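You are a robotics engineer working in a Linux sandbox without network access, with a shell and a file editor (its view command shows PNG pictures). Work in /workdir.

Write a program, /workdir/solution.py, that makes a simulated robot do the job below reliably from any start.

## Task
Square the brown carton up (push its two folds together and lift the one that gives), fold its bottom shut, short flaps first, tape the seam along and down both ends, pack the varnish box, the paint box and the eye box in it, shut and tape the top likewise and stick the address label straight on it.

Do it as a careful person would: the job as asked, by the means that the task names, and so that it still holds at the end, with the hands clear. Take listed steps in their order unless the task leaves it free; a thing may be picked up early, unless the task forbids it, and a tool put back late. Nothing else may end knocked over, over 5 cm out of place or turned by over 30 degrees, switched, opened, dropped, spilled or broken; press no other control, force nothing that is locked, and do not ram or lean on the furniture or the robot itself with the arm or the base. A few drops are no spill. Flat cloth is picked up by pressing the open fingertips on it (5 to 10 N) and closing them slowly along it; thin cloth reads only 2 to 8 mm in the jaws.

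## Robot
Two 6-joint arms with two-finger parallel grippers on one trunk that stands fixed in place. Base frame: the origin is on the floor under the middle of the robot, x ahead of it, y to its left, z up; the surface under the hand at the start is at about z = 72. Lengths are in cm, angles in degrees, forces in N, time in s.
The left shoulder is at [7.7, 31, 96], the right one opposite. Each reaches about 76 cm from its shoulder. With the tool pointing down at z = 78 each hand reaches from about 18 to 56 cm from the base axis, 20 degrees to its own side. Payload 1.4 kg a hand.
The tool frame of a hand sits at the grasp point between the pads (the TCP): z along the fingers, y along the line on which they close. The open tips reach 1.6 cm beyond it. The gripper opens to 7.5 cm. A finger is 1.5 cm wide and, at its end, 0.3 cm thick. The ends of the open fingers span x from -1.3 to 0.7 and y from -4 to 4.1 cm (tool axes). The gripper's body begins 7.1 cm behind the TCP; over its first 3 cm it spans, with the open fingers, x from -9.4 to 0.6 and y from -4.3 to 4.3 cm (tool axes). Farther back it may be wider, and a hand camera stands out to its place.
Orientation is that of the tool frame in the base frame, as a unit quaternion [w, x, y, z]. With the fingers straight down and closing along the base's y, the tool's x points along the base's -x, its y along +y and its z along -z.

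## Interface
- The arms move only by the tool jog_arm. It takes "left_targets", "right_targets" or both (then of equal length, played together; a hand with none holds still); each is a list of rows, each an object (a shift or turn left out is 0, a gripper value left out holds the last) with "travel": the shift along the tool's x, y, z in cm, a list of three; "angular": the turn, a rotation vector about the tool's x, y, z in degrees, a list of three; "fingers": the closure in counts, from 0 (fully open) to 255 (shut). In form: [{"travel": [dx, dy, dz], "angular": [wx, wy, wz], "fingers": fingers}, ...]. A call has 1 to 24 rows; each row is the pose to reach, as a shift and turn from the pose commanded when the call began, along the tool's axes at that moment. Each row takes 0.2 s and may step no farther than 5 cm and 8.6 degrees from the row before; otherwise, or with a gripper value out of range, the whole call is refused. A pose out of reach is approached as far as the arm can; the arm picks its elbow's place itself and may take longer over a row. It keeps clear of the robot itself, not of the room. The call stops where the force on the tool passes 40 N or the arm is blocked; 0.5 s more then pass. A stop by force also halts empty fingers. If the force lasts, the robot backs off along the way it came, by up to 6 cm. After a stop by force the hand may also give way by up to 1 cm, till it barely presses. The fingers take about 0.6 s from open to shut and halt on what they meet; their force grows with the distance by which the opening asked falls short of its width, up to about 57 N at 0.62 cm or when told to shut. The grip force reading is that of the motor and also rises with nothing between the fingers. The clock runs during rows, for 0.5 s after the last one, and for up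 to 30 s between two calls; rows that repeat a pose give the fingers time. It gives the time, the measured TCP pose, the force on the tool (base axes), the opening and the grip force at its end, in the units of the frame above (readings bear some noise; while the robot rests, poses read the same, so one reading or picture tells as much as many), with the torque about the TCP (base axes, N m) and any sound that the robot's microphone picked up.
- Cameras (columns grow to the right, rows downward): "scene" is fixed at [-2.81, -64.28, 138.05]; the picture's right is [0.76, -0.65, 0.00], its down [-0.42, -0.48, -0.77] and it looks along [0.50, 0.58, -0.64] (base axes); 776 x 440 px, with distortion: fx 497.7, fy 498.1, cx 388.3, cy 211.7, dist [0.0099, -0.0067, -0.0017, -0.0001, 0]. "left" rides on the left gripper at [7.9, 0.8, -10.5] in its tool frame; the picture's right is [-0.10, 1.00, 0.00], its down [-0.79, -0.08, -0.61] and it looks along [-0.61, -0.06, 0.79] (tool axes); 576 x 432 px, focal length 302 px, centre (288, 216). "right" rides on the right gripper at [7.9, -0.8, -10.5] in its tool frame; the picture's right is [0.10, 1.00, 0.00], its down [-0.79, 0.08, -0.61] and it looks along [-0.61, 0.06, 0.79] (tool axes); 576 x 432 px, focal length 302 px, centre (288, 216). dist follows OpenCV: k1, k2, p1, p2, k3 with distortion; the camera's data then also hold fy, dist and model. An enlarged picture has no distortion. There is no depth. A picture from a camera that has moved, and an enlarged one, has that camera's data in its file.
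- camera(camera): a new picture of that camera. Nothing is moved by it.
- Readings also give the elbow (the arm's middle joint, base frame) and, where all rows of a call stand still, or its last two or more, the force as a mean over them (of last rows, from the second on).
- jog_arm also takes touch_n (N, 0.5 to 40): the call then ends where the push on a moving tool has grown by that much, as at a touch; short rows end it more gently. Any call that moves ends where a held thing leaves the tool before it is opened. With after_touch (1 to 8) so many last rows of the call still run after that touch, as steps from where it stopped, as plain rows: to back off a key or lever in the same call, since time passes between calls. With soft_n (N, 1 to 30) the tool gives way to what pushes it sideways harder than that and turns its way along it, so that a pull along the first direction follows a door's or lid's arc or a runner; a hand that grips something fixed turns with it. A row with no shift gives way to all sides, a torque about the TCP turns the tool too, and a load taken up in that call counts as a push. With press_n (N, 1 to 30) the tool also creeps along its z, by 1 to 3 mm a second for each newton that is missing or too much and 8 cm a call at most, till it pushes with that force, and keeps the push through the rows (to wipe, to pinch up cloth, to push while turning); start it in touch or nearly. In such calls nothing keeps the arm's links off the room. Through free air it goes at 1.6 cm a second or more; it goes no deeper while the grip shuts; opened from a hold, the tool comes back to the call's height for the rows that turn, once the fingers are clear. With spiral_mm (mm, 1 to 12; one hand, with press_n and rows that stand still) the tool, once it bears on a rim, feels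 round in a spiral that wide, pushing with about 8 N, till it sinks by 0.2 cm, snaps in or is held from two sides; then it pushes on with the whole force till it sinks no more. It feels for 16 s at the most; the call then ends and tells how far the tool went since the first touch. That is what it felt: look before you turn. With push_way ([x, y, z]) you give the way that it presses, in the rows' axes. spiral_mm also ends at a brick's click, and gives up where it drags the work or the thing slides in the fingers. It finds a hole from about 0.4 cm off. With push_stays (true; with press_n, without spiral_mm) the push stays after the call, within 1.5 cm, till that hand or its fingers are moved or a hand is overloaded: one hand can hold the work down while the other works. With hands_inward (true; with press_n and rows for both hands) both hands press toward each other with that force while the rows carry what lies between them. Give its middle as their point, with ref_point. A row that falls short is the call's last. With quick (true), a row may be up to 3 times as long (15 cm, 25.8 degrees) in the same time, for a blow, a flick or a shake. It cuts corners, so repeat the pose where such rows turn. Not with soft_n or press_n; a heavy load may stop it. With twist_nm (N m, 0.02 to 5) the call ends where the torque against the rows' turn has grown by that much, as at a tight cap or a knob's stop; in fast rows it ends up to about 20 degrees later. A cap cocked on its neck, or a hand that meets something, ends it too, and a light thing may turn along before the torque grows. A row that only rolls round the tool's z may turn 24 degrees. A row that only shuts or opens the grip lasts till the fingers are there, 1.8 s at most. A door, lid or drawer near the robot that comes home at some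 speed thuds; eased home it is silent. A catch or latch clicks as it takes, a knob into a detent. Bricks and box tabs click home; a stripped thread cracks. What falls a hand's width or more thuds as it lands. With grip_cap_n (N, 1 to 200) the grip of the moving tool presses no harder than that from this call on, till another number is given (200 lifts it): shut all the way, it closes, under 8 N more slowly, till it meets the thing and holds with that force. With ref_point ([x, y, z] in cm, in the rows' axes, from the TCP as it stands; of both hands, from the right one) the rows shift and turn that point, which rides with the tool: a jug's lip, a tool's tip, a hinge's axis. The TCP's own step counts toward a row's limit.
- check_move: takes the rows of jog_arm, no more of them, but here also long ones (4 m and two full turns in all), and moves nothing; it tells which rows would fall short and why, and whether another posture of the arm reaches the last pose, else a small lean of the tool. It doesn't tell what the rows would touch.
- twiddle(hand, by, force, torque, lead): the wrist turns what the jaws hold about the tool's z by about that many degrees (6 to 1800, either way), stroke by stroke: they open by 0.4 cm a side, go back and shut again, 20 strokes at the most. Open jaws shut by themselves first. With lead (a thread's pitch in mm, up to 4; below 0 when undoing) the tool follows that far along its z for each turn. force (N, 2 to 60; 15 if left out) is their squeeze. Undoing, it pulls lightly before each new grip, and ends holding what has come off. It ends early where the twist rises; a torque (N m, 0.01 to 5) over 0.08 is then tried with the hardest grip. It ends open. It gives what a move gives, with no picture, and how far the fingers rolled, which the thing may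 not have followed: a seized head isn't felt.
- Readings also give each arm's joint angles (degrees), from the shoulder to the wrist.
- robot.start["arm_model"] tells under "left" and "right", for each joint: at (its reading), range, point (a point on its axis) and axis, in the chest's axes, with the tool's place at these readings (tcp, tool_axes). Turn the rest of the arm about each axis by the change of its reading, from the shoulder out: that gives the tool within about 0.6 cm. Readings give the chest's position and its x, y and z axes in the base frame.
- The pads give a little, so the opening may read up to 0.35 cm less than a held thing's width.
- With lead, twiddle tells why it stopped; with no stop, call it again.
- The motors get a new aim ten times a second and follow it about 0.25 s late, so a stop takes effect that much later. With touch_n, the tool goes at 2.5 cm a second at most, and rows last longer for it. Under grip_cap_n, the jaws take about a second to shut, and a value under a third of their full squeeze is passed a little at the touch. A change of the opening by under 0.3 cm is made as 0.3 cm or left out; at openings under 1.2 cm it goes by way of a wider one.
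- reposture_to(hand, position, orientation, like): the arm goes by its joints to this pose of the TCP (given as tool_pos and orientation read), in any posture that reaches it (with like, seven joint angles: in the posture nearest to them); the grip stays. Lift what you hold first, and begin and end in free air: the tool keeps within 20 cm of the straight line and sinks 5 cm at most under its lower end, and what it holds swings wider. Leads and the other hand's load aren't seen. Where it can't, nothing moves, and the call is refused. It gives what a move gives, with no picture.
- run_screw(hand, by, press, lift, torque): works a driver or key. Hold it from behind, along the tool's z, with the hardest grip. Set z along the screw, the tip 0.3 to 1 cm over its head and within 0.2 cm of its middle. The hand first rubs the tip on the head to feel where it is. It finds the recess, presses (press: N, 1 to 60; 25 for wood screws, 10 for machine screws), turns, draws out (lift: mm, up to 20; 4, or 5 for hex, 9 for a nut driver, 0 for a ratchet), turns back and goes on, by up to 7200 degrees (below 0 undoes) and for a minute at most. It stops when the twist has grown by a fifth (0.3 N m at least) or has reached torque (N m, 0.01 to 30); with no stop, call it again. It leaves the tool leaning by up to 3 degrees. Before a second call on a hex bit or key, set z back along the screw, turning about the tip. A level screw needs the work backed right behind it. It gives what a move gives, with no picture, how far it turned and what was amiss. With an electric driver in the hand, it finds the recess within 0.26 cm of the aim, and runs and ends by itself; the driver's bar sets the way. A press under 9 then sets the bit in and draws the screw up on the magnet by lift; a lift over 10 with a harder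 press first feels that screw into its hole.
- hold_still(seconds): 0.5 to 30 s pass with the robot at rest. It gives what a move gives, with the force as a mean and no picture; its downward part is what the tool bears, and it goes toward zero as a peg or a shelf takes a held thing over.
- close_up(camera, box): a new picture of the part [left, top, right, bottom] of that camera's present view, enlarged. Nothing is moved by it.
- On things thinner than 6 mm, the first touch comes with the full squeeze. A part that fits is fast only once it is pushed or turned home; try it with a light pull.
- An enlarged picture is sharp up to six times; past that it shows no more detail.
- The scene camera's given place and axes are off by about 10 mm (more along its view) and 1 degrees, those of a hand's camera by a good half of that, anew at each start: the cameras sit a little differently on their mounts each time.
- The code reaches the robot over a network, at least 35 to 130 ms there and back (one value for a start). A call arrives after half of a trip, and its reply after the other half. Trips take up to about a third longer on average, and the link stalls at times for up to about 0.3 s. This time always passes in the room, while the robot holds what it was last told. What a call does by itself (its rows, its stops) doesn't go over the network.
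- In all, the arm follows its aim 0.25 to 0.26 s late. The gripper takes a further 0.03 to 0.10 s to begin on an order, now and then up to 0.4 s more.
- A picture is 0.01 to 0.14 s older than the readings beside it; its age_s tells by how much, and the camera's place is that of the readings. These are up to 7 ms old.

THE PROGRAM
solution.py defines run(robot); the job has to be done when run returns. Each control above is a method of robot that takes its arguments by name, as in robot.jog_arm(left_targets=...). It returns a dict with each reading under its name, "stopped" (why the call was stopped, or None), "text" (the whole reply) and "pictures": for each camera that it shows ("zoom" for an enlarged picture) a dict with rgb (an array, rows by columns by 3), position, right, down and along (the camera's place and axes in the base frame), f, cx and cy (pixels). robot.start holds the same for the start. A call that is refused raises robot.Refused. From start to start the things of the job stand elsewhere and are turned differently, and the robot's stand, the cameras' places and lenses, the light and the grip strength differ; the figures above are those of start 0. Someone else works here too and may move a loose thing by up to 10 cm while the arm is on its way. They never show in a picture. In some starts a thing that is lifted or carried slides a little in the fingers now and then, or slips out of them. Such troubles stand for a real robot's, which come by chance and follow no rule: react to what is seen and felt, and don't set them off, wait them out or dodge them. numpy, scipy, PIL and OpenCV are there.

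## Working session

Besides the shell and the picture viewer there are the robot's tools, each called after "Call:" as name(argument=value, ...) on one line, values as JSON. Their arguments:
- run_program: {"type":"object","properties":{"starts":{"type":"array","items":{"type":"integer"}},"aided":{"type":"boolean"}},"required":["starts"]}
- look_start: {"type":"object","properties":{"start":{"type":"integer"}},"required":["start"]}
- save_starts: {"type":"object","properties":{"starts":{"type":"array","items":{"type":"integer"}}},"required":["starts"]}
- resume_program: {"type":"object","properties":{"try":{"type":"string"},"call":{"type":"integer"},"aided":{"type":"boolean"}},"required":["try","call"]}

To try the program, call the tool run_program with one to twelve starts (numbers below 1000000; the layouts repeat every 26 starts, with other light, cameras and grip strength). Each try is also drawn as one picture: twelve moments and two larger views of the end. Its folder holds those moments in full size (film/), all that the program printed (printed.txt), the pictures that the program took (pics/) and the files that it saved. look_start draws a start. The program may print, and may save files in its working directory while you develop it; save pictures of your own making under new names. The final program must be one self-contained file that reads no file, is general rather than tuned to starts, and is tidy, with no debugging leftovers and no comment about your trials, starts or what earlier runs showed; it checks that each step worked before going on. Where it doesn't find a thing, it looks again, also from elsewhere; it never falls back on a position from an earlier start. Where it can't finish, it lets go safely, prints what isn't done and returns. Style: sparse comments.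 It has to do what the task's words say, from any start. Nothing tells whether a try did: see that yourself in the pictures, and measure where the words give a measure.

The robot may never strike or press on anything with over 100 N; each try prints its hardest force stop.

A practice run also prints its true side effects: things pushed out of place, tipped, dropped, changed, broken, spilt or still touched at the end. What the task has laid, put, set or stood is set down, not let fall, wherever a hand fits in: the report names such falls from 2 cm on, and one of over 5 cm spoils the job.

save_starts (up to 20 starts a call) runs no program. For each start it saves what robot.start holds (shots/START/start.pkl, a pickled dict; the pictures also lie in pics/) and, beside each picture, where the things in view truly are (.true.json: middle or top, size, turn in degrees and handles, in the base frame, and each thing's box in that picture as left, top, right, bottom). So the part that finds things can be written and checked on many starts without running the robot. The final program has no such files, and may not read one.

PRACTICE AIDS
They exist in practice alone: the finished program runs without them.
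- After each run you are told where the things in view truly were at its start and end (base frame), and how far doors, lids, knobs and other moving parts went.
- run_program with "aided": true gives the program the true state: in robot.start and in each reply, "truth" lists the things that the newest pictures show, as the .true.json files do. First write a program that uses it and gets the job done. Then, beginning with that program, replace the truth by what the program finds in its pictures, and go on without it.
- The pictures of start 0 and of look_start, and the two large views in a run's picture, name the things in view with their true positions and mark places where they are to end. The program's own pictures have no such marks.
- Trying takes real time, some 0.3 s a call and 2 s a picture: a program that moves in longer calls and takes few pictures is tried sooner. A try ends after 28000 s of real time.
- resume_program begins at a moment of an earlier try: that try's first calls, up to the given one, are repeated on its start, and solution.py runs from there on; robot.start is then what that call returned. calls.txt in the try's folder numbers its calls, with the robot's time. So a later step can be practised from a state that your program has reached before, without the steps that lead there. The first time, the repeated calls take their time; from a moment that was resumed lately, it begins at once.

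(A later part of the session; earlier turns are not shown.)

```bash
cd /workdir && cat src/h_fold.py
```

```text
# ---------------------------------------------------- squaring and folding

# Each hand meets its fold with the corner of one fingertip, at the height that makes the right fold give.
FOLD_GAPS = dict(left=0.2, right=1.25)
FOLD_POINTS = {h: vec(0, -SIDE[h] * (FOLD_GAPS[h] / 2 + 0.3), 1.6) for h in HANDS}
FOLD_LEANS = {h: rot(X, lean) @ rot(Y, -3) @ DOWN for h, lean in dict(left=-26, right=29).items()}
FLANK = np.array([(0.6, 0.7, -3.4), (0.6, -0.7, -3.4), (-4.6, 0.7, -3.4), (-4.6, -0.7, -3.4)]) - END
HEEL, POINT = vec(-9.4, 0, -6.9), vec(-1.25, 0, 1.6)
PALM = (HEEL + POINT) / 2


def at_fold(hand, y, z):
    return tip_at(vec(-1, y, z), FOLD_LEANS[hand], FOLD_POINTS[hand])


def flanks(H, Rs):
    """The most and the least that the closed fingers' sides lean inward from a hinge frame's z."""
    local = FLANK @ np.swapaxes(H[:3, :3].T @ Rs, 1, 2)
    slopes = angle(local[..., 0], local[..., 2])
    return slopes.max(1), slopes.min(1)


def on_flap(H, R, flank, a, lift=0.0):
    """The pose in which the fingers bear on a flap that is folded by a."""
    f = np.maximum(flank, a)
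    back = np.interp(a, (0, 90, 110), (2.0, 2.3, 2.7))
    return tip_at(apply(H, FLAP * vec(sin(a), 0, cos(a)) - back * vec(sin(f), 0, cos(f)) + (0.4 + lift) * vec(-cos(f), 0, sin(f))), R, END)


OPENING_KEYS = dict(left=np.array([at_fold('left', *p) for p in ((20, 0.4), (17, 0.4), (20, 7))] + [*shifted(turn_keys('left')[:2], 6 * Y)]),
                    right=np.array([at_fold('right', *p) for p in ((-20.5, 7), (-20.5, 1), (-3, 15.5), (8, 11))] + [*shifted(turn_keys('right')[:2], 6 * Y)]))


class Folder(Mover):
    def folding_place(self):
        out, y, yaw, pitch = grid(np.arange(6.0), np.arange(-24.0, -1), np.arange(-12.0, 19, 3), (12, 18, 24))
        cost = (out / 2) ** 2 + ((y + 14) / 4) ** 2 + ((yaw - 3) / 8) ** 2 + ((pitch - 24) / 6) ** 2
        return self.station(max(39.5, self.edge + 8.5) + out, y, yaw, cost, 26, {h: turn_keys(h, pitch) for h in HANDS})

    def opening_place(self, *but):
        """A score and the frame of the nearest place where the flat carton can be opened by both hands."""
        now, fixed = self.flat.at, self.clutter(self.flat, *self.boxes, *but)
        dx, dy, turn = grid(np.arange(-12, 7, 1.5), np.arange(-14, 21, 2), np.arange(-32, 33, 4))
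        frames = shifted(now @ spin(Z, turn), vec(dx, dy, 0))
        effort = norm(vec(dx, dy, turn / 3))
        gaps = self.flat.gaps(frames, fixed)
        cost = effort / 5 + (effort > 0) * (4 + OUT_OF_REACH * (gaps < 0.3)) + 4 * np.maximum(1.5 - gaps, 0) ** 2 + np.maximum(self.edge + 8 - frames[:, 0, 3], 0) ** 2
        i, score = best_path({h: frames[:, None] @ OPENING_KEYS[h] for h in HANDS}, cost, 1, fixed, margin=1.5)
        return score, frames[i]

    def look_at_flat(self):
        views = self.views_of(self.flat.at[:3, 3])
        if not self.flat.track(views) and not self.flat.find(views, self.ruled_out(self.flat)):
            self.search(self.flat)

    def open_flat(self, force):
        """Push the two folds together, lift the right one and take it over until the creases have yielded. True if it gave."""
        K, arms = self.flat.at, self.arms
        across = K[:3, 1]
        at = lambda left, right: dict(left=K @ at_fold('left', *left), right=K @ at_fold('right', *right))
        here = lambda: [apply(inv(K), arms[h].tip)[1:] for h in HANDS]
        squeeze = lambda f, down: dict(left=-f * across - (3 + f / 4) * Z, right=f * across - down * Z)
        for h in HANDS:
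            arms[h].point = FOLD_POINTS[h]
        self.bring(at((20, 7), (-20.5, 7)), FOLD_GAPS)
        if not self.flat.track([self.picture(c) for c in (*HANDS, 'scene')]) or apart(self.flat.at, K)[0] > 1.3:
            raise Halt('the flat carton has been moved')
        self.flat.at = K
        self.line(at((20, 2), (-20.5, 3)))
        self.line(at((20, -0.5), (-20.5, 0.1)), step=GENTLE, rest=1)
        left, right = here()
        self.line(at((16.5, left[1] - 0.6), (-16.5, right[1] - 0.5)), step=1, rest=1)
        left, right = here()
        self.line(at(left, right), squeeze(12, 2), rest=1)
        self.line(at(left, right + (0, 3)), squeeze(14, 0), step=0.7, rest=1)
        for f in range(16, force + 1, 2):
            self.line(at(left, right + (0, 3)), squeeze(f, 0), rest=1)
        left, crease = here()[0], vec(here()[1][0] + 15 * cos(17), right[1] - 0.5)
        radius = lambda a: 15 * vec(-cos(a), sin(a))
        for a, f in ((24, 14), (35, 10), (50, 8), (65, 6), (80, 5)):
            self.line(at(left, crease + radius(a)), squeeze(f, f * a / 70), step=1.5)
            if norm(here()[1] - crease - radius(a)) > 2.2:
                self.line({h: arm.at for h, arm in arms.items()})
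                self.line({h: shifted(arm.aim, 4 * SIDE[h] * across + 3 * Z) for h, arm in arms.items()})
                return False
        crease = here()[1] - radius(87)
        push = lambda a: dict(right=K[:3, 1:3] @ (0.2 * radius(a + 90) - 0.7 * radius(a)) if a < 115 else -9 * Z)
        self.line({'right': at(left, crease + radius(87))['right']}, push(87))
        self.line({'left': at(left + (2.5, 6), crease)['left']})
        x, y, _ = apply(K, vec(0, left[0] - 12.3, 0))
        self.carton, self.flat.at = Carton(x, y, heading(K[:3, 0]), lying=True), None
        self.park('left')
        for a in (100, 112, 124, 137):
            self.line({'right': at(left, crease + radius(a))['right']}, push(a), step=1.2)
        for a, out in ((115, 1.02), (98, 1.3)):
            self.line({'right': at(left, crease + out * radius(a))['right']}, step=1.5)
        self.carton = replace(self.carton, skew=-9)
        return True

    def square_up(self):
        self.fold_place = self.folding_place()
        for force in () if self.carton else (20, 24, 28):
            for _ in range(5):
                self.look_at_flat()
                (score, goal), (without_gun, other) = self.opening_place(), self.opening_place(self.gun)
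                if score > without_gun + 8:
                    self.ready_gun([block(other, (26, 40, 20)), *swept('right', other @ OPENING_KEYS['right'][:2], 1.3)])
                    goal = self.opening_place()[1]
                zone = [block(blend(self.flat.at, goal, t) @ pose(vec(0, 3 * t, 0)), (26, 37 + 7 * t, 20)) for t in (0.3, 0.65, 1)]
                zone += [block(flat(**self.fold_place), (30, 32, 20)), *swept('left', [*goal @ OPENING_KEYS['left'], *flat(**self.fold_place) @ turn_keys('left')])]
                if self.clear(zone):
                    continue
                if max(apart(goal, self.flat.at)) < 0.5:
                    break
                self.slide(self.flat, goal, {h: vec((0, -4), 11 * SIDE[h], 1) for h in HANDS[::-1]})
            if self.open_flat(force):
                break
        if not self.carton:
            raise Halt('the folds do not give')
        self.look()

    def stand_square(self):
        """Turn the carton bottom up, and leave it square enough for its flaps to fold."""
        place = self.fold_place
        for _ in range(6):
            c = self.carton
            if not c.lying and abs(c.skew) < 3.5 and apart(c.at, flat(**place))[0] < 4:
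                return
            self.carry(Carton(**place), 0.7 if c.lying else 1.5 * (c.skew < 3))
            self.look(rivals=[c] * c.lying)
        if self.carton.lying or abs(self.carton.skew) > 6:
            raise Halt('the carton does not stand square')

    def plan_fold(self, hand, name, end, avoid=(), slope=52, at_first=()):
        """The hand's track for folding a flap, and the lean of its flank. Some blocks are in the way only at first."""
        Rs = leanings(np.arange(0, 65, 8))
        i, aside = grid(np.arange(len(Rs)), (3, 5, 7) if at_first else (0,))
        H = self.carton.hinge(name) @ pose(aside[:, None] * Y)
        flank, back = (slopes[i] for slopes in flanks(H[0], Rs))
        paths = np.stack([on_flap(H, Rs[i], flank, a, lift) for a, lift in ((0, 3), (0, 0), (end / 1.8, 0), (end / 1.3, 0), (end, 0), (end / 2, 3.5))], 1)
        cost = ((flank - slope) / 10) ** 2 + (np.maximum(-55 - back, 0) / 5) ** 2 + (aside / 5) ** 2
        if at_first:
            near = np.flatnonzero((cost < 8) & (inverse(hand, paths)[1].min(1) > 0))
            cost += OUT_OF_REACH
            cost[near] += 2 * np.maximum(1 - clearance(hand, inverse(hand, paths[near, 1:3])[0], 0, at_first).min(1), 0) ** 2 - OUT_OF_REACH
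        k = self.choose(hand, paths, cost, 0, [*self.clutter(), *avoid, *self.carton.flap_blocks(name)], self.carton.blocks(()), 1.5)
        return lambda a, lift=0.0: on_flap(H[k], Rs[i[k]], flank[k], a, lift), flank[k]

    def plan_backing(self, hand, name, avoid):
        """Poses before and at the top of a wall, where a fingertip keeps the carton from sliding."""
        H, Rs = self.carton.hinge(name), leanings(np.arange(0, 73, 8))
        paths = np.stack([tip_at(apply(H, vec(-d, 0, -1.0 if getattr(self.carton, name) < 20 else -1.8)), Rs, END) for d in (3.5, 0.4)], 1)
        cost = (np.maximum(flanks(H, Rs)[0] + 12, 0) / 5) ** 2
        return paths[self.choose(hand, paths, cost, 0, self.clutter() + avoid, self.carton.blocks(), 1.5)]

    def push_flap(self, hand, name, track, flank, end, slack=1.0):
        """Take a flap round with as much force as it needs. Gives the angle reached."""
        arm, holder, Q = self.arms[hand], self.arms[OTHER[hand]], self.carton.hinge(name)[:3, :3]
        angles = np.arange(0, 125)
        tips = apply(np.array([track(a) for a in angles]), END)
        now, force, most, bearing = norm(tips - arm.tip).argmin(), 4.5, 9, holder.force * Z
        for _ in range(20):
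            goal = min(now + 15, end)
            lean = np.clip(goal - 5, flank, 92)
            push = force * Q @ vec(cos(lean), 0, -sin(lean))
            back = bearing - Q[:, 0] * max(push @ Q[:, 0] - slack, 0)
            self.line({hand: track(goal), holder.hand: holder.aim}, {hand: push, holder.hand: back}, step=1, rest=1)
            now = norm(tips - arm.tip).argmin()
            if now > end - 6 or (force >= most and goal - now >= 6):
                break
            force = np.clip(force + 0.12 * (goal - now - 3), 3.5, most)
        return now

    def let_up(self, tracks, reached):
        for a, lift in ((0.9, 0.5), (0.7, 1), (0.45, 3.5)):
            self.line({h: track(a * reached, lift) for h, track in tracks.items()}, step=1.2)

    def fold(self, hand, name, end):
        """Fold a flap while the other hand backs the opposite wall."""
        holder, avoid = OTHER[hand], []
        for _ in range(3):
            track, flank = self.plan_fold(hand, name, end, avoid)
            sweep = swept(hand, [track(a) for a in (0, 45, end)])
            backing = self.plan_backing(holder, OTHER[name], sweep)
            if clearance(holder, inverse(holder, backing)[0], 0, sweep).min() > 1:
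                break
            avoid = swept(holder, backing)
        start = max(getattr(self.carton, name) - 10, 0)
        self.left.point = self.right.point = END
        self.bring({hand: track(start, 3), holder: backing[0]}, dict(left=0, right=0))
        self.line({hand: track(start), holder: backing[1]}, step=1)
        reached = self.push_flap(hand, name, track, flank, end)
        self.let_up({hand: track, holder: lambda *_: backing[1]}, reached)
        self.line({holder: backing[0]})
        self.carton = replace(self.carton, **{name: 0.53 * reached})

    def palm(self):
        """The right hand's poses away from, above and on both short flaps, which its fingertip and its heel hold down."""
        lean, way = grid(np.arange(-10, 11, 5), (-10, -5, 0))
        along = unit(POINT - HEEL)
        Rs = rot(Z, way) @ rot(Y, lean) @ rot(Z, 180) @ np.stack([-Y, -along, np.cross(Y, along)])
        paths = np.stack([self.carton.rim @ tip_at(vec(x, y, z), Rs, PALM) for x, y, z in ((1.8, -5, 11), (2.2, 0, 4.5), (3.6, 0, 0))], 1)
        return paths[self.choose('right', paths, (lean / 4) ** 2 + (way / 4) ** 2, 0, self.clutter())]

    def trap_short_flaps(self):
        """Hold the short flaps down, bring the near flap over their edges, and fold it on once the right hand has left."""
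        away, above, down = self.palm()
        self.carton = replace(start := self.carton, left=95, right=95)
        track, flank = self.plan_fold('left', 'near', 90, swept('right', [away]), 60, swept('right', [above, down]))
        self.carton, self.left.point, self.right.point = start, END, PALM
        self.bring(dict(left=track(0, 3), right=away), dict(left=0, right=0))
        self.line({'right': above}, step=1.5)
        self.line({'right': down}, {'right': -10 * Z}, step=0.7, rest=2)
        self.line({'left': track(0)}, step=1)
        reached = self.push_flap('left', 'near', track, flank, 56, 1.5)
        self.line({'left': track(reached), 'right': down}, {'left': -3 * Z, 'right': -7 * Z})
        self.line({'right': above}, step=1.2)
        self.line({'right': away})
        if reached > 34:
            reached = self.push_flap('left', 'near', track, 80, 90, 99)
        self.let_up({'left': track}, reached)
        self.carton = replace(start, left=85, right=85, near=0.53 * reached)

    def shut(self, place):
        """Fold the short flaps, then the long ones over them, so far that they stay."""
        for turn in range(12):
            c = self.look(*HINGES)
            if norm(vec(*apart(c.at, flat(**place))) / (4, 10)) > 1:
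                self.carry(replace(c, **place))
            elif c.far < 25 and min(c.left, c.right) < 47:
                name = 'right' if c.right < 47 else 'left'
                self.fold(name, name, 110)
            elif c.far < 25 and (c.near < 29 or min(c.left, c.right) < 78):
                self.trap_short_flaps()
            elif sin(c.near) + sin(c.far) < 1.2 - 0.015 * turn:
                self.fold(*('right', 'far') if c.far < c.near else ('left', 'near'), 90)
            else:
                return
        raise Halt('the flaps do not stay folded')
```

```bash
cd /workdir && cat src/f_world.py src/g_move.py
```

```text
# --------------------------------------------------------------- the world

# Joint angles from which a hand's camera looks over the table with the arm well above it.
SURVEY = [(55, -50, 150, 44, 114, 81), (20, -45, 125, 45, 76, 99), (-1, 30, 70, 70, 36, 89), (-12, 42, 45, 79, 45, 94), (17, 33, 47, 73, 111, -83),
          (20, 9, 80, 76, 91, -87), (36, 1, 142, -13, 129, -65), (-18, -6, 136, 12, 31, -58), (-33, -11, 140, 30, 38, -55), (10, -15, 110, 60, 90, 10),
          (-25, -10, 105, 65, 90, -10)]
REST = vec(-35, -25, 110, 70, 90, 0)
UNSEEN = [block(pose(vec(60, 0, 76)), (100, 200, 14)), block(pose(vec(80, 0, 86)), (60, 200, 28)), block(pose(vec(80, 0, 80)), (72, 200, 20))]
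GAZE = pose(vec(7.9, 0, -10.5), rot(Y, -17))


class World(Rig):
    """The robot with what it knows of the table."""

    def __init__(self, robot):
        super().__init__(robot)
        self.things, self.carton = things(), None
        self.gun, self.feeder, self.flat = (self.things[n] for n in ('tape gun', 'label feeder', 'flat carton'))
        self.boxes = [self.things[n] for n in BOXES]
        self.overhead = vec(*robot.start['pictures']['scene']['position'])

    def shot(self, camera):
        return View(camera, self.call('camera', camera=camera)['pictures'][camera], self.arms)

    def picture(self, camera, screened=True):
        view = self.shot(camera).place(self.mounts, [t.outline for t in (self.carton, self.feeder) if screened and t and t.at is not None])
        view.grey = self.greys[camera]
        return view

    def clutter(self, *but):
        """Everything on the table except the opened carton, and what lies on the next table."""
        return [b for t in self.things.values() if t.at is not None and t not in but for b in t.blocks()] + [block(flat(50, self.side + 44, 0), (100, 60, 10))]

    def obstacles(self, *but):
        return self.clutter(*but) + (self.carton.blocks() if self.carton else [])

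    def ruled_out(self, thing):
        return self.obstacles(thing) + [block(pose(vec(self.edge - 50, 0, TABLE)), (98, 300, 60))]

    def park(self, hand):
        self.travel(hand, forward(hand, REST), self.obstacles())

    def bring(self, goals, gaps):
        """The hands to their poses, in an order in which neither is in the other's way."""
        room = {h: clearance(h, inverse(h, T)[0], gaps[h], self.other(h)) for h, T in goals.items()}
        order = sorted(goals, key=room.get, reverse=True)
        if room[order[0]] < 2:
            self.park(OTHER[order[0]])
        for h in order:
            self.travel(h, goals[h], self.obstacles(), gaps[h])

    def survey(self):
        """Calibrate the arms by the cameras and find the things of the job."""
        views = []
        self.travel('left', forward('left', REST), UNSEEN)
        for h in ('right', 'left'):
            for q in SURVEY:
                self.travel(h, forward(h, vec(*q)), UNSEEN)
                views.append(self.shot(h))
            self.travel(h, forward(h, REST), UNSEEN)
        views.append(self.shot('scene'))
        own = {c: [v for v in views if v.camera == c] for c in (*HANDS, 'scene')}
        self.mounts = dict({h: (own[h][0].mount, pose()) for h in HANDS}, scene=(None, pose()))
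        points = calibrate([v.place(self.mounts) for v in views], self.mounts)
        self.greys = {c: table_grey([v.place(self.mounts) for v in own[c]]) for c in own}
        for v in views:
            v.grey = self.greys[v.camera]
        self.edge, self.side = table_edges(views)
        high = points[(np.abs(points - vec(72, -15, 90.5)) < (28, 45, 9.5)).all(1)]
        for name, thing in self.things.items():
            spot = np.median(high, 0) if name == 'leaflet' and len(high) > 5 else None
            if not thing.find(views, self.ruled_out(thing), 0.6, spot):
                self.search(thing, 0.6)
        level = levelling(np.array([t.at[:3, 3] for n, t in self.things.items() if n != 'leaflet']))
        ERRORS.update({h: (level @ base, zero) for h, (base, zero) in ERRORS.items()})
        self.mounts['scene'] = None, inv(views[-1].reported) @ level @ views[-1].pose
        for thing in self.things.values():
            T = level @ thing.at
            thing.at = flat(*T[:2, 3], heading(T[:3, 0]))

    def gaze(self, hand, target, avoid, height=60, away=38, side=None):
        """A pose from which the hand's camera sees the target past the fingers."""
        way, rise, roll, far = grid(np.arange(0, 360, 20), np.arange(15, 90, 10), np.arange(0, 360, 30), (away, away + 5))
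        out = rot(Z, way) @ rot(Y, -rise) @ X
        poses = pose(target + far[:, None] * out, axes(-out, -Z + 0 * out) @ rot(Z, roll)) @ inv(GAZE)
        q = inverse(hand, poses)[0]
        off = wrap(way - heading(SHOULDER[hand] - target)) / 30 if side is None else wrap(way - side) / 12
        cost = ((rise - height) / 12) ** 2 + (off * cos(rise)) ** 2 + (q[:, 5] / 50) ** 2
        return poses[self.choose(hand, poses[:, None], cost + joint_steps(self.arms[hand].q, q) / 20, 7.5, avoid, margin=5)]

    def search(self, thing, lift=0.0):
        """Look for a thing from more and more places."""
        views, thing.at = [self.picture('scene')], None
        for x, y in ((42, 14), (42, -48), (42, -16), (50, 28), (52, -2), (30, 22), (30, -5), (52, -58)):
            hand = HANDS[y < -10]
            self.park(OTHER[hand])
            self.travel(hand, self.gaze(hand, vec(x, y, TABLE), self.obstacles() + UNSEEN[:1], 70), self.obstacles())
            views.append(self.picture(hand))
            if thing.find_any_way_up(views, self.ruled_out(thing), lift):
                return
        raise Halt(f'the {thing.name} is not to be found')

    def views_of(self, target):
        """Pictures of a place by all three cameras."""
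        sight = lambda eye, radius: [rod_block(eye + unit(target - eye) * 6, target, radius)]
        avoid = self.obstacles() + sight(self.overhead, 4)
        right = self.gaze('right', target, avoid, 78)
        left = self.gaze('left', target, avoid + swept('right', [right], 7.5) + sight(apply(right, GAZE[:3, 3]), 5), 50)
        self.bring(dict(left=left, right=right), dict(left=0, right=0))
        return [self.picture(c) for c in (*HANDS, 'scene')]

    def look(self, *flaps, rivals=()):
        """Measure the carton, with those of its flaps that may have moved. It may also stand as one of the rivals."""
        for reach in (1, 2, 3.5):
            if reach != 2:
                views = self.views_of(self.carton.middle[:3, 3] + 4 * Z)
            place = dict(x=1.5 * reach, y=1.5 * reach, yaw=5 * reach)
            guesses = [self.carton, *rivals]
            if self.carton == self.carton.closed:
                carton, like, area = self.carton.fitted(views, place)
                guesses = [replace(carton, near=45, far=45)] * bool(flaps and np.sum(carton.tape_shown(views)[4:-4] > TAPED) < 5)
            if guesses:
                spreads = dict(place, **dict.fromkeys(flaps, 22), **dict(skew=6 * reach) if not self.carton.lower else {})
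                carton, like, area = max((c.fitted(views, spreads) for c in guesses), key=lambda found: found[1] * found[2])
            if like > 0.5 and area > 150:
                moved = apart(carton.at, self.carton.at)[0]
                if moved < 2.5 * reach or reach > 3:
                    self.carton = carton
                    return carton
                self.carton = replace(self.carton, x=carton.x, y=carton.y, yaw=carton.yaw) if carton.lying == self.carton.lying else carton
        raise Halt('the carton is not where it should be')

    def glance(self, views=None):
        """Make sure, with the cameras where they are, that the carton has not been moved. Gives its frame as they see it."""
        carton, like, area = self.carton.fitted(views or [self.picture(c) for c in (*HANDS, 'scene')], dict(x=2, y=2, yaw=4))
        if area < 150:
            return self.carton.at
        if like < 0.45 or norm(vec(*apart(self.carton.at, carton.at)) / (2, 8)) > 1:
            raise Halt('the carton has been moved')
        return carton.at


# ----------------------------------------------------------- moving things

END = vec(-0.3, 0, 1.6)
GENTLE = 0.6  # cm a row, where something hard may be met


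def side_grips(tilt, way, place):
    """Grips across a thing's y, the camera toward its +x or -x and raised by the tilt."""
    return pose(place, axes(vec(way * sin(tilt), 0, -cos(tilt)), vec(way, 0, 0)))


def handle_grips(tilt, way, along):
    return side_grips(tilt, way, vec(along, -1.7, 2.5))


def tip_grips(hand, pitch, lean, roll):
    """Orientations in which the edge of the closed fingertips lies flat on an end wall."""
    return rot(Y, pitch - 90) @ rot(X, -SIDE[hand] * lean) @ DOWN @ rot(Z, roll)


TURN = 82  # the hands' share of a quarter turn; the table does the rest


def turn_keys(hand, pitch=24):
    """A hand's poses at the ends of the quarter turns, for each first pitch."""
    return np.stack([tip_at(vec(0, y * SIDE[hand], z), tip_grips(hand, pitch + more, 41, 0), END)
                     for z, more in ((7.85, 0), (12.6, TURN), (11.6, 0), (6.3, TURN)) for y in (11, 14.5)], -3)


class Mover(World):
    def go(self, hand, T, gap=None, pace=1.0):
        """Travel, while the other hand is idle."""
        if clearance(hand, inverse(hand, T)[0], 7.5, self.other(hand), load=self.arms[hand].load) < 5:
            self.park(OTHER[hand])
        self.travel(hand, T, self.obstacles(), gap, pace)

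    def still_there(self, hand, thing):
        """Check a thing's place from where the hand is. True if it lies about as expected."""
        expected, views = thing.at, [self.picture(hand), self.picture('scene')]
        if not thing.track(views) and not thing.find(views, self.ruled_out(thing)):
            self.search(thing)
            return False
        d, a = apart(expected, thing.at)
        return d < 2 and a < 12

    def awkward(self, hand, thing, frames, grips, grip_cost=0.0, but=()):
        """For each of these frames of a thing, the cost of taking it there by the easiest grip."""
        q, cost = strain(hand, shifted((frames[:, None] @ grips)[:, :, None], vec(0, 0, (0, 7))))
        near = cost < OUT_OF_REACH
        if near.any():
            cost[near] += crowding(clearance(hand, q[near], thing.opening, self.obstacles(thing, *but)).min(1), 2.5)
        return (cost + grip_cost).min(1)

    def pick(self, hand, thing, grips, cost, onward):
        """Lift a thing by the best of the grips, each of which has poses to reach later on. Gives its number."""
        arm, opening = self.arms[hand], thing.opening
        for _ in range(6):
            poses = (thing.at @ grips)[:, None]
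            paths = np.concatenate([shifted(poses @ pose(-5 * Z), 2.5 * Z), poses, shifted(poses, 6 * Z), onward], 1)
            i = self.choose(hand, paths, cost, opening, self.clutter(thing), self.carton.blocks() if self.carton else ())
            cost = cost + 2 * (np.abs(grips[:, 2, 2] - grips[i, 2, 2]) < 0.002)
            arm.empty()
            self.go(hand, paths[i, 0], opening)
            if not self.still_there(hand, thing):
                continue
            T = thing.at @ grips[i]
            self.line({hand: shifted(T @ pose(-2 * Z), 2.3 * Z)})
            self.line({hand: T}, step=GENTLE, rest=1)
            if arm.tip[2] < apply(T, TIP)[2] + 1:
                self.grip(hand, 0, 6, grip_cap_n=thing.squeeze)
                if abs(arm.gap - thing.width) < 0.7:
                    arm.take(thing, grips[i])
                    thing.at, thing.taken_from, thing.home = None, thing.at, thing.at if thing.home is None else thing.home
                    self.line({hand: shifted(T, 6 * Z)}, step=1.2)
                    return i
                self.grip(hand, opening)
            self.line({hand: shifted(T, 6 * Z)})
        raise Halt(f'the {thing.name} cannot be picked up')

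    def release(self, hand, goal, rise=6.0):
        """Lower the held thing the last bit, let go and rise."""
        arm = self.arms[hand]
        thing, T = arm.held, goal @ arm.grip
        self.line({hand: T}, step=GENTLE)
        self.line({hand: T}, {hand: -(arm.weight + 2) * Z}, rest=2)
        T = shifted(T, max(arm.at[2, 3] - T[2, 3] - 0.3, 0) * Z)
        thing.at = flat(*goal[:2, 3], heading(goal[:3, 0]), goal[2, 3])
        arm.empty()
        self.line({hand: T}, gaps={hand: thing.width + 1.4}, rest=2)
        self.line({hand: shifted(T, rise * Z)}, step=1.5)

    def put(self, hand, goal):
        self.go(hand, shifted(goal @ self.arms[hand].grip, 5 * Z), pace=0.7)
        self.release(hand, goal)

    def draw_out(self, hand, thing, grips, grip_cost):
        """Slide a thing that lies too far away, or too close to something, to where it can be taken."""
        moves = vec(*grid(np.arange(-10, 11, 2), np.arange(-10, 11, 2), [0]))
        for _ in range(2):
            ends = shifted(thing.at, moves)
            gaps = np.array([thing.gaps(shifted(thing.at, t * moves), self.obstacles(thing)) for t in (0, 0.3, 0.65, 1)])
            cost = self.awkward(hand, thing, ends, grips, grip_cost) + norm(moves) / 3 + 30 * np.maximum(np.minimum(gaps[0], 1.5) - gaps.min(0), 0)
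            cost += (norm(moves) > 0) * (5 + 2 * thing.weight + 5 * np.maximum(self.edge + 5 - ends[:, 0, 3], 0))
            if not moves[cost.argmin()].any():
                return
            thing.home = thing.at if thing.home is None else thing.home
            self.slide(thing, ends[cost.argmin()], {hand: thing.top}, 3.5 + thing.weight)

    def shift(self, hand, thing, grips, cost, goals, goal_cost):
        """Move a thing to the best of the goals."""
        self.draw_out(hand, thing, grips, cost)
        gaps = thing.gaps(goals, self.obstacles(thing))
        goal_cost = goal_cost + np.maximum(4.5 - gaps, 0) ** 2 + OUT_OF_REACH * (gaps < 1)
        i, j = grid(np.arange(len(grips)), np.argsort(goal_cost)[:500])
        onward = (goals[j] @ grips[i])[:, None]
        k = self.pick(hand, thing, grips[i], cost[i] + goal_cost[j], np.concatenate([shifted(onward, 5 * Z), onward], 1))
        self.put(hand, goals[j[k]])

    def lift_off(self, hand):
        """Raise the fingertips from the card. If they have caught in it, they are twisted free."""
        arm = self.arms[hand]
        spot, R = apply(arm.aim, END), arm.aim[:3, :3]
        for twist in (0, 30, -30, 55, -55):
            on = tip_at(spot, R @ rot(Z, twist), END)
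            if inverse(hand, np.array([on, shifted(on, 5 * Z)]))[1].min() > 0:
                self.line({hand: on}, {hand: -3 * Z}, rest=2 * bool(twist))
                self.line({hand: shifted(on, 5 * Z)}, step=1.2, rest=2)
                if arm.tip[2] > spot[2] + 3.2:
                    return
        raise Halt(f'the {hand} fingers are caught in the card')

    def slide(self, thing, goal, spots, press=4.0):
        """Slide a thing over the table under the fingertips. Each hand presses on one of its spots, the earlier the better."""
        frames, Rs, paths, avoid = np.array([thing.at, goal]), leanings(np.arange(0, 41, 10)), {}, self.obstacles(thing)
        for h, points in spots.items():
            i, j = grid(np.arange(len(Rs)), np.arange(len(points)))
            down = frames @ tip_at(points[j], Rs[i], END)[:, None]
            options = np.concatenate([shifted(down[:, :1], 5 * Z), down, shifted(down[:, 1:], 5 * Z)], 1)
            paths[h] = options[self.choose(h, options, norm(Rs[i, :, 2] - unit(vec(0.3, -0.3 * SIDE[h], -1))) * 5 + np.abs(Rs[i, 1, 0]) + j, 0, avoid)]
            self.arms[h].point, avoid = END, avoid + swept(h, paths[h][1:3])
        at = lambda k: {h: path[k] for h, path in paths.items()}
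        self.bring(at(0), dict.fromkeys(paths, 0))
        self.line(at(1), dict.fromkeys(paths, -press * Z), step=GENTLE, rest=1)
        pull = {h: -press * Z + press / 2 * unit(apply(p[2], END) - apply(p[1], END) - 0.1 * Z) for h, p in paths.items()}
        for _ in range(3):
            self.line(at(2), pull, step=1, rest=1)
            pull = {h: pull[h] + 2 * (apply(paths[h][2], END) - self.arms[h].tip) * (1, 1, 0) for h in paths}
        self.line(at(2), dict.fromkeys(paths, -2 * Z))
        self.line(at(3), step=1.5)
        thing.at = goal

    def box_places(self):
        goals = flat(*grid(np.arange(self.edge + 5, 60, 2), np.arange(-4, self.side + 7, 2), np.arange(0, 360, 30)))
        return goals, np.maximum(goals[:, 1, 3] + 4 - self.side, 0) / 4

    def shift_box(self, box, goals, goal_cost):
        tilt, way, along = grid(np.arange(-40, 31, 10), (-1, 1), np.linspace(-1, 1, 3) * (box.high[0] - 2))
        self.shift('left', box, side_grips(tilt, way, vec(along, 0, box.grip_height)), (tilt / 25) ** 2 + (along / 1.5) ** 2, goals, goal_cost)

    def clear(self, zone, *but):
        """Set the boxes that lie in the zone aside. Gives how many were moved."""
        for moved in range(6):
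            blocking = [b for b in self.boxes if b.at is not None and b not in but and b.gaps(b.at[None], zone)[0] < 0]
            if not blocking:
                return moved
            box = max(blocking, key=lambda b: b.gaps(b.at[None], self.obstacles(b))[0])
            goals, cost = self.box_places()
            d, a = apart(goals, box.at)
            self.shift_box(box, goals, cost + (d / 15) ** 2 + (a / 120) ** 2 + OUT_OF_REACH * (box.gaps(goals, zone) < 1.5))
        raise Halt('the boxes stay in the way')

    def shift_gun(self, goals, goal_cost):
        tilt, way, along = grid(np.arange(-30, 31, 10), (-1, 1), (-9, -7))
        usable = (way > 0) | (tilt < 5)
        self.shift('right', self.gun, handle_grips(tilt, way, along)[usable], ((tilt / 30) ** 2 + (along / 7) ** 2)[usable], goals, goal_cost)

    def ready_gun(self, zone=()):
        """Lay the gun out of the zone, where it can be taken with the grip for taping, if it does not lie so."""
        gun = self.gun
        strained = lambda frames: self.awkward('right', gun, frames, handle_grips(vec(20, 25), 1, -7)) + 9 * np.maximum(2 - gun.gaps(frames, zone), 0)
        for _ in range(3):
            if strained(gun.at[None])[0] < 5:
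                return
            goals = flat(*grid(np.arange(self.edge + 12, 56, 2), np.arange(-62, -43, 2), np.arange(0, 91, 6)))
            d, a = apart(goals, gun.at)
            stretch = norm((apply(goals, vec(-7, -1.7, 0)) - SHOULDER['right'])[:, :2])
            self.shift_gun(goals, (d / 12) ** 2 + (a / 40) ** 2 + (np.maximum(stretch - 42, 0) / 2) ** 2 + 4 * strained(goals))

    def station(self, x, y, yaw, cost, depth, keys, load=()):
        """The cheapest of these places where the carton, so deep, has room and the hands reach the key poses."""
        frames, fixed = flat(x, y, yaw), self.clutter(self.flat, *self.boxes)
        gaps = Thing('space', (-depth / 2, -11, 0), (depth / 2, 11, 8)).gaps(frames, fixed)
        cost = cost + np.maximum(5.5 - gaps, 0) ** 2 + OUT_OF_REACH * (gaps < 1)
        i = best_path({h: frames[:, None] @ poses for h, poses in keys.items()}, cost, 0, fixed, load=load, margin=1.5)[0]
        return dict(x=x[i], y=y[i], yaw=yaw[i])

    def carry(self, goal, bias=0.0):
        """Move the carton between two fingertips. Between lying and standing, its near side is turned up. A bias skews it to the left."""
        start = self.carton
        turn = TURN * (start.lying != goal.lying)
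        t = np.linspace(0, 1, 2 + int(max(turn / 2.5, abs(goal.yaw - start.yaw) / 3, norm(vec(goal.x - start.x, goal.y - start.y)) / 1.5)))
        outline = apply(inv(start.middle), start.outline)
        tilts = spin(Y, turn * t - 90 * start.lying)
        heights = 1.15 + turn / 60 - apply(tilts[:, None], outline)[..., 2].min(1)
        frames = flat(*np.linspace((start.x, start.y, start.yaw), (goal.x, goal.y, goal.yaw), len(t)).T, TABLE + heights) @ tilts
        frames = np.concatenate([[start.middle], frames, [pose(goal.middle[:3, 3] - 0.2 * Z, frames[-1, :3, :3])]])
        balance = (start.lower - start.near) / 90 if turn else 1.8
        points = {h: apply(inv(start.middle) @ start.hinge(h), vec(-0.4, -bias, balance - 4.7)) for h in HANDS}
        grips = {}
        for h in HANDS:
            pitch, lean, roll = grid(np.arange(0, 120, 2), np.arange(29 if min(start.left, start.right) < 45 else 17, 56, 6), (0, 180))
            local = tip_at(points[h], start.middle[:3, :3].T @ start.at[:3, :3] @ tip_grips(h, pitch, lean, roll), END)[:, None]
            keys = frames[np.linspace(0, len(frames) - 1, 6).astype(int)]
            paths = np.concatenate([keys @ local, keys[[0, -1]] @ shifted(local, 3.5 * SIDE[h] * Y)], 1)
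            self.arms[h].point = END
            grips[h] = local[self.choose(h, paths, ((lean - 41) / 6) ** 2, 0, self.clutter(), margin=1.5), 0]
        at = lambda M, out=0.0: {h: M @ shifted(grips[h], out * SIDE[h] * Y) for h in HANDS}
        squeeze = lambda M, lift: {h: 7 * M[:3, :3] @ unit(points[OTHER[h]] - points[h]) + lift * Z for h in HANDS}
        self.bring(at(frames[0], 3.5), dict(left=0, right=0))
        self.glance()
        self.line(at(frames[0]), step=1)
        self.line(at(frames[0]), squeeze(frames[0], 0), rest=1)
        if self.follow({h: [(at(M)[h], squeeze(M, 0.6)[h]) for M in frames[1:-1]] for h in HANDS}):
            self.line(at(frames[-1]), squeeze(frames[-1], -0.8), step=0.8, rest=2)
        self.line(at(frames[-1]), rest=1)
        self.line(at(frames[-1], 3.5), step=1.2)
        self.carton = goal
```

```bash
cd /workdir && cat src/i_tape.py src/j_pack.py
```

```text
# ------------------------------------------------------------------ taping

ROLLER = vec(14.1, -5, 2.9)
LEG = 6.0  # how far down an end wall the roller goes
STEADYING = 11  # N; a fingertip that presses much harder digs into the card


def upright(y, z, slope):
    """The gun in the frame of the carton's rim: its roller's middle at (y, z), its handle rising ahead at the slope."""
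    return tip_at(vec(0, y, z), axes(-X, vec(0, -cos(slope), -sin(slope))), ROLLER)


STROKE = np.array([upright(*p) for p in ((-14.5, 1, 95), (-14.5, -LEG, 95), (-2, 1.5, 95), (3, 1.5, 77), (7, 1.5, 62), (9.2, 1.5, 60), (12.8, 1.2, 44),
                                         (12.2, -LEG, 44), (12.4, -LEG, 64), (17, 3, 64))])
USUAL_GRIP = handle_grips(25, 1, -7)


class Taper(Folder):
    def stroke_grips(self):
        tilt, along = grid(np.arange(15, 31, 2.5), np.arange(-9, -5.9))
        return handle_grips(tilt, 1, along), ((tilt - 24) / 8) ** 2 + ((along + 6.5) / 2) ** 2

    def sense_grip(self):
        """See along the seam how the gun has turned and slid in the fingers."""
        arm, gun = self.right, self.gun
        self.go('left', self.gaze('left', apply(arm.at @ inv(arm.grip), (7, -2, 2.9)), self.obstacles() + self.other('left'), 25, 36, self.carton.yaw + 90), 7.5)
        arm.load = []
        frames = lambda P: arm.at @ pose(vec(P[:, 0], 0, P[:, 1]), rot(Y, P[:, 2])) @ inv(arm.grip)
        views = [self.picture(c) for c in ('left', 'scene')]
        found = gun.match(views, frames, (0, 0, 0), (0.6, 0.6, 5), 0.4)
        arm.take(gun, inv(gun.at) @ arm.at if found else arm.grip)
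        arm.point, gun.at = apply(inv(arm.grip), ROLLER), None
        self.glance(views)

    def hold_shut(self):
        """Press both long flaps down with the left fingers, near the left end."""
        c = self.carton
        lean, way, roll = grid(np.arange(20, 61, 5), np.arange(-10, 11, 10), (90, 270))
        Rs = rot(Z, way) @ rot(X, -lean) @ DOWN @ rot(Z, roll)
        between = FLAP * (sin(c.near) - sin(c.far)) / 2
        paths = np.stack([c.rim @ tip_at(vec(x, 6.5, z), Rs) for x, z in ((between, 9), (between, 4.5), (0, 0.4))], 1)
        above, on, down = paths[self.choose('left', paths, ((lean - 45) / 10) ** 2 + (way / 8) ** 2, 7.5, self.clutter(), c.blocks(()))]
        self.left.point = TIP
        self.go('left', above, 7.5)
        self.line({'left': on}, {'left': -3 * Z}, step=0.8)
        self.line({'left': down}, {'left': -12 * Z}, step=0.8, rest=2)
        self.line({'left': down}, {'left': -7 * Z}, gaps={'left': 3.2}, rest=3, grip_cap_n=200)
        self.line({'left': down}, {'left': -15 * Z}, rest=1)
        self.carton = c.closed

    def plan_steadying(self):
        """Poses above and on the far flap, beside the tape's lane."""
        Rs = leanings(np.arange(16, 73, 8), 20, 30)
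        i, y = grid(np.arange(len(Rs)), (-5, -2, 1, 4, 7))
        paths = np.stack([tip_at(apply(self.carton.rim, vec(5.6, y, z)), Rs[i], END) for z in (5.3, 0.3)], 1)
        heel = (FLANK @ np.swapaxes(Rs, 1, 2))[..., 2].min(1)
        cost = (3 * np.maximum(1 - heel, 0)) ** 2 + 2 * Rs[:, 2, 2] + 2 + (9 * np.maximum(np.abs(Rs[:, 2, 1]) - 0.55, 0)) ** 2
        arm, stroke = self.right, self.carton.rim @ STROKE[2:] @ self.right.grip
        avoid = swept('right', stroke, arm.gap, arm.load) + [(T, half, radius + 4) for T, half, radius in swept('right', stroke[3:], arm.gap)]
        return paths[self.choose('left', paths, cost[i] + (y / 6) ** 2, 0, self.clutter() + avoid, self.carton.blocks(), 1.5)]

    def stroke(self):
        """Roll the tape up the right end, along the seam and down the left end, and cut it there."""
        arm, rim = self.right, self.carton.rim
        Q, trim = rim[:3, :3], np.zeros(3)

        def roll(y, z, slope, along=0.0, up=0.0, free=(1, 1, 1), step=0.6, rest=0):
            if not self.line({'right': shifted(rim @ upright(y, z, slope) @ arm.grip, Q @ trim)}, {'right': Q @ vec(0, along, up)}, step, 4, rest):
                raise Halt('the tape gun was stopped')
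            miss = vec(0, y, z) - apply(inv(rim), arm.tip)
            trim[:] = np.clip(trim + 0.7 * vec(*free) * miss, -4, 4)
            G['mem'].setdefault('roll', []).append((y, z, *miss, *trim))
            return miss

        on_wall, on_top = (1, 0, 1), (1, 1, 0)
        above, down = self.plan_steadying()
        roll(-14.5, -LEG, 95, step=1.5)
        roll(-13.2, -LEG, 95, rest=1)
        roll(-12.2, -LEG, 95, 5.5, free=on_wall, rest=1)
        for z in (-LEG, -3.3, -0.8):
            roll(-12.2, z, 95, 5.5, 0.5, on_wall)
        roll(-12.2, 0, 95, 1, free=X)
        for z in (2.4, 3.2, 4):
            roll(-11.8, z, 95, 0.5, free=on_wall)
            if roll(-9.6, z, 95, 0.5, free=on_wall)[1] < 0.3:
                break
        for y in (-9.2, -7, -4.5, -2):
            if roll(y, 1.5, 95, 0.8, -8, on_top)[2] > 1.8:
                raise Halt('the roller is not on the top')
        self.line({'left': shifted(self.left.aim, Q @ vec(0, 2, 3))}, step=1.2)
        self.left.point = END
        self.travel('left', above, self.obstacles(), 0)
        self.line({'left': down}, {'left': -STEADYING * Z}, step=GENTLE)
        for y, slope in ((0.5, 86), (3, 77), (5.2, 68), (7, 62), (8.3, 60), (9.2, 60)):
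            roll(y, 1.5, slope, 0.8, -8, on_top)
        roll(9.2, 1.5, 60, 0, -1, on_top)
        for depth in (-1.2, -2.3, -3.2):
            roll(10.5, 2, 44)
            for out in (0, 1.2, 2.4, 3.6):
                roll(12.8 + out, 1.2, 44)
                if roll(12.6 + out, depth, 44, free=on_top, rest=1)[2] > -1.3:
                    break
            else:
                raise Halt('the roller does not get over the end')
            before = trim.copy()
            self.line({'left': down}, {'left': Q @ vec(0, 3, -STEADYING)})
            if all(roll(12.2 + out, z, 44, -push, -0.5 * (z < depth), on_wall)[1] < 3 for z, push in ((depth, 2.5), (depth, 5.5), (-3.7, 5.5), (-LEG, 5.5))):
                break
            trim[:] = before
            self.line({'left': down}, {'left': -STEADYING * Z})
        else:
            raise Halt('the roller does not stay on the end')
        roll(12.4 + out, -LEG + 0.5, 64, -4, free=on_wall)
        self.line({'left': down}, {'left': -STEADYING * Z})
        roll(16 + out, -LEG + 1, 64)
        roll(17 + out, 3, 64, step=1.5)
        self.lift_off('left')

    def lay_tape(self):
        self.ready_gun()
        grips, cost = self.stroke_grips()
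        self.park('left')
        self.pick('right', self.gun, grips, cost, self.carton.rim @ STROKE @ grips[:, None])
        self.travel('right', self.carton.rim @ STROKE[0] @ self.right.grip, self.obstacles(), pace=0.6)
        self.sense_grip()
        self.hold_shut()
        self.stroke()
        self.park('left')
        self.put('right', self.gun.taken_from)

    def bare_spots(self):
        """The spots along the seam and down both ends that show no tape."""
        views = []
        for h in HANDS:
            self.park(OTHER[h])
            self.go(h, self.gaze(h, apply(self.carton.rim, 8 * SIDE[h] * Y), self.obstacles(), 45, 28, self.carton.yaw + 90 * SIDE[h]), 7.5)
            views.append(self.picture(h))
        return LANE[self.carton.tape_shown(views) < TAPED]

    def move_to(self, place, zone=()):
        """Bring the carton to one of its places, and clear the way for that."""
        if norm(vec(*apart(self.carton.at, flat(**place))) / (3, 7)) > 1:
            self.clear([block(blend(self.carton.at, flat(**place), t), (20, 34, 20)) for t in (0, 0.5, 1)] + list(zone))
            self.carry(replace(self.carton, **place))
            self.look(*HINGES)

    def tape(self):
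        rim = inv(self.carton.at) @ self.carton.rim
        keys, load = rim @ STROKE @ USUAL_GRIP, carried(GUN_RODS, USUAL_GRIP)
        x, y, yaw = grid(np.arange(max(38.0, self.edge + 10), 51), np.arange(-24.0, -9), np.arange(35.0, 51, 2))
        off_seam = apply(inv(flat(x, y, yaw)), SHOULDER['left'])[:, 0]
        cost = ((x - 46) / 3) ** 2 + ((y + 19) / 4) ** 2 + ((yaw - 43) / 6) ** 2 + np.maximum(3.5 - off_seam, 0) ** 2
        place = self.station(x, y, yaw, cost, 16, dict(right=keys), load)
        print('  tape place', *place.values())
        self.move_to(place, swept('right', flat(**place) @ keys, 2, load))
        self.lay_tape()

    def seal(self):
        """Shut and tape the upper flaps, again if any of the seam shows bare."""
        for turn in range(4):
            if self.carton != self.carton.closed:
                self.shut(self.fold_place)
            else:
                self.move_to(self.fold_place)
                if len(self.bare_spots()) == 0:
                    return
            if turn < 3:
                self.tape()
                self.look(*HINGES)
        if self.carton != self.carton.closed:
            raise Halt('the tape does not hold the flaps')
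        print('The tape may not cover the whole seam.')

    def return_gun(self):
        home = self.gun.home
        for _ in range(3):
            if home is None or norm(vec(*apart(self.gun.at, home)) / (2.5, 12)) < 1:
                return
            dx, dy, turn = grid((-1, 0, 1), (-1, 0, 1), (-6, 0, 6))
            self.shift_gun(home @ flat(dx, dy, turn, 0), norm(vec(dx, dy, turn / 6)))
            self.still_there('right', self.gun)
        raise Halt('the tape gun is not back in its place')


# ----------------------------------------------------------------- packing

# Where each box goes across the carton. The eye box lies on the paint box.
PLACES = {'varnish box': 3.6, 'paint box': -3.2}


class Packer(Taper):
    def turn_over(self):
        for _ in range(5):
            before = self.carton
            if before.lower and not before.lying:
                return
            self.carry(Carton(**self.fold_place, lower=90, lying=not before.lying))
            self.look(rivals=[before])
        raise Halt('the carton does not turn over')

    def hand_over(self, box, grips, grip_cost):
        """Lay a box where the right hand can take it, if it does not lie so."""
        goals, cost = self.box_places()
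        strained = lambda frames, but=(): self.awkward('right', box, frames, grips, grip_cost - grip_cost.min(), but)
        rating = lambda *but: cost + 4 * strained(goals, but) + np.maximum(4.5 - box.gaps(goals, self.obstacles(box, *but)), 0) ** 2
        for _ in range(3):
            if strained(box.at[None])[0] < 5:
                return
            alone = rating(*self.boxes) + apart(goals, box.at)[0] / 20
            if rating().min() > alone.min() + 8:
                self.clear([block(goals[alone.argmin()], (24, 18, 10))], box)
            self.shift_box(box, goals, cost + apart(goals, box.at)[0] / 20 + 4 * strained(goals))

    def pack_box(self, box):
        c, under = self.carton, self.boxes[1]
        x, near_y, z = (*np.clip(under.inside[:2], -3.2, 3.2), under.high[2] + 0.7) if box is self.boxes[2] else (PLACES[box.name], None, 0.7)
        tilt, way, y, lean = grid(np.arange(0, 21, 5), (-1, 1), np.arange(-3.5, 3.6, 0.5), np.arange(-12, 13, 4))
        grips = side_grips(tilt, way, vec(0, 0, box.grip_height))
        held = lambda x, z, lean: pose(vec(x, y, z), rot(Y, lean) @ rot(Z, -90 * way))
        goals = held(x, z + box.high[1] * np.abs(sin(lean)), lean)
        way_in = np.stack([held(0, 20, -22), held(x / 2, 13, -12), held(x, 9, lean), shifted(goals, 2.5 * Z), goals], 1) @ grips[:, None]
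        q, cost = strain('right', c.at @ way_in)
        cost += 6 * np.maximum(2 - clearance('right', q, box.width + 1, [], c.blocks()).min(1), 0) ** 2 + (lean / 12) ** 2 + ((tilt - 12) / 10) ** 2
        if near_y is not None:
            cost += 4 * np.maximum(np.abs(y - near_y) - 1.5, 0) ** 2
        self.hand_over(box, grips[::len(grips) // 10], cost.reshape(10, -1).min(1))
        i = self.pick('right', box, grips, cost, c.at @ way_in)
        self.go('right', c.at @ way_in[i, 0], pace=0.7)
        at = self.glance()
        for T in way_in[i, :4]:
            self.line({'right': at @ T}, step=1.2)
        self.release('right', at @ goals[i], 2.5)
        box.at = None
        for T in way_in[i, 2::-1]:
            self.line({'right': at @ T}, step=1.5)
        if not self.note_if_packed(box):
            self.seek(box)

    def note_if_packed(self, box):
        frames = lambda P: self.carton.at @ flat(*P.T)
        view = self.picture('right', False)
        view.grey = view.grey + LIGHT_INSIDE
        if box.match([view], frames, (0, 0, 90, 2), (2.5, 3.5, 30, 1), 0.2):
            box.inside = apply(inv(self.carton.at), box.at[:3, 3])
        box.at = None
        return box.inside is not None

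    def seek(self, thing):
        """Find a thing that has got away. A box may have fallen into the carton."""
        if thing in self.boxes and self.carton and self.carton.lower:
            self.go('right', self.gaze('right', self.carton.at[:3, 3], self.obstacles(), 90, 36), 7.5)
            if self.note_if_packed(thing):
                return
        self.search(thing)

    def pack(self):
        for box in self.boxes:
            for _ in range(3):
                if box.inside is None:
                    self.pack_box(box)
            if box.inside is None:
                raise Halt(f'the {box.name} does not get into the carton')
```

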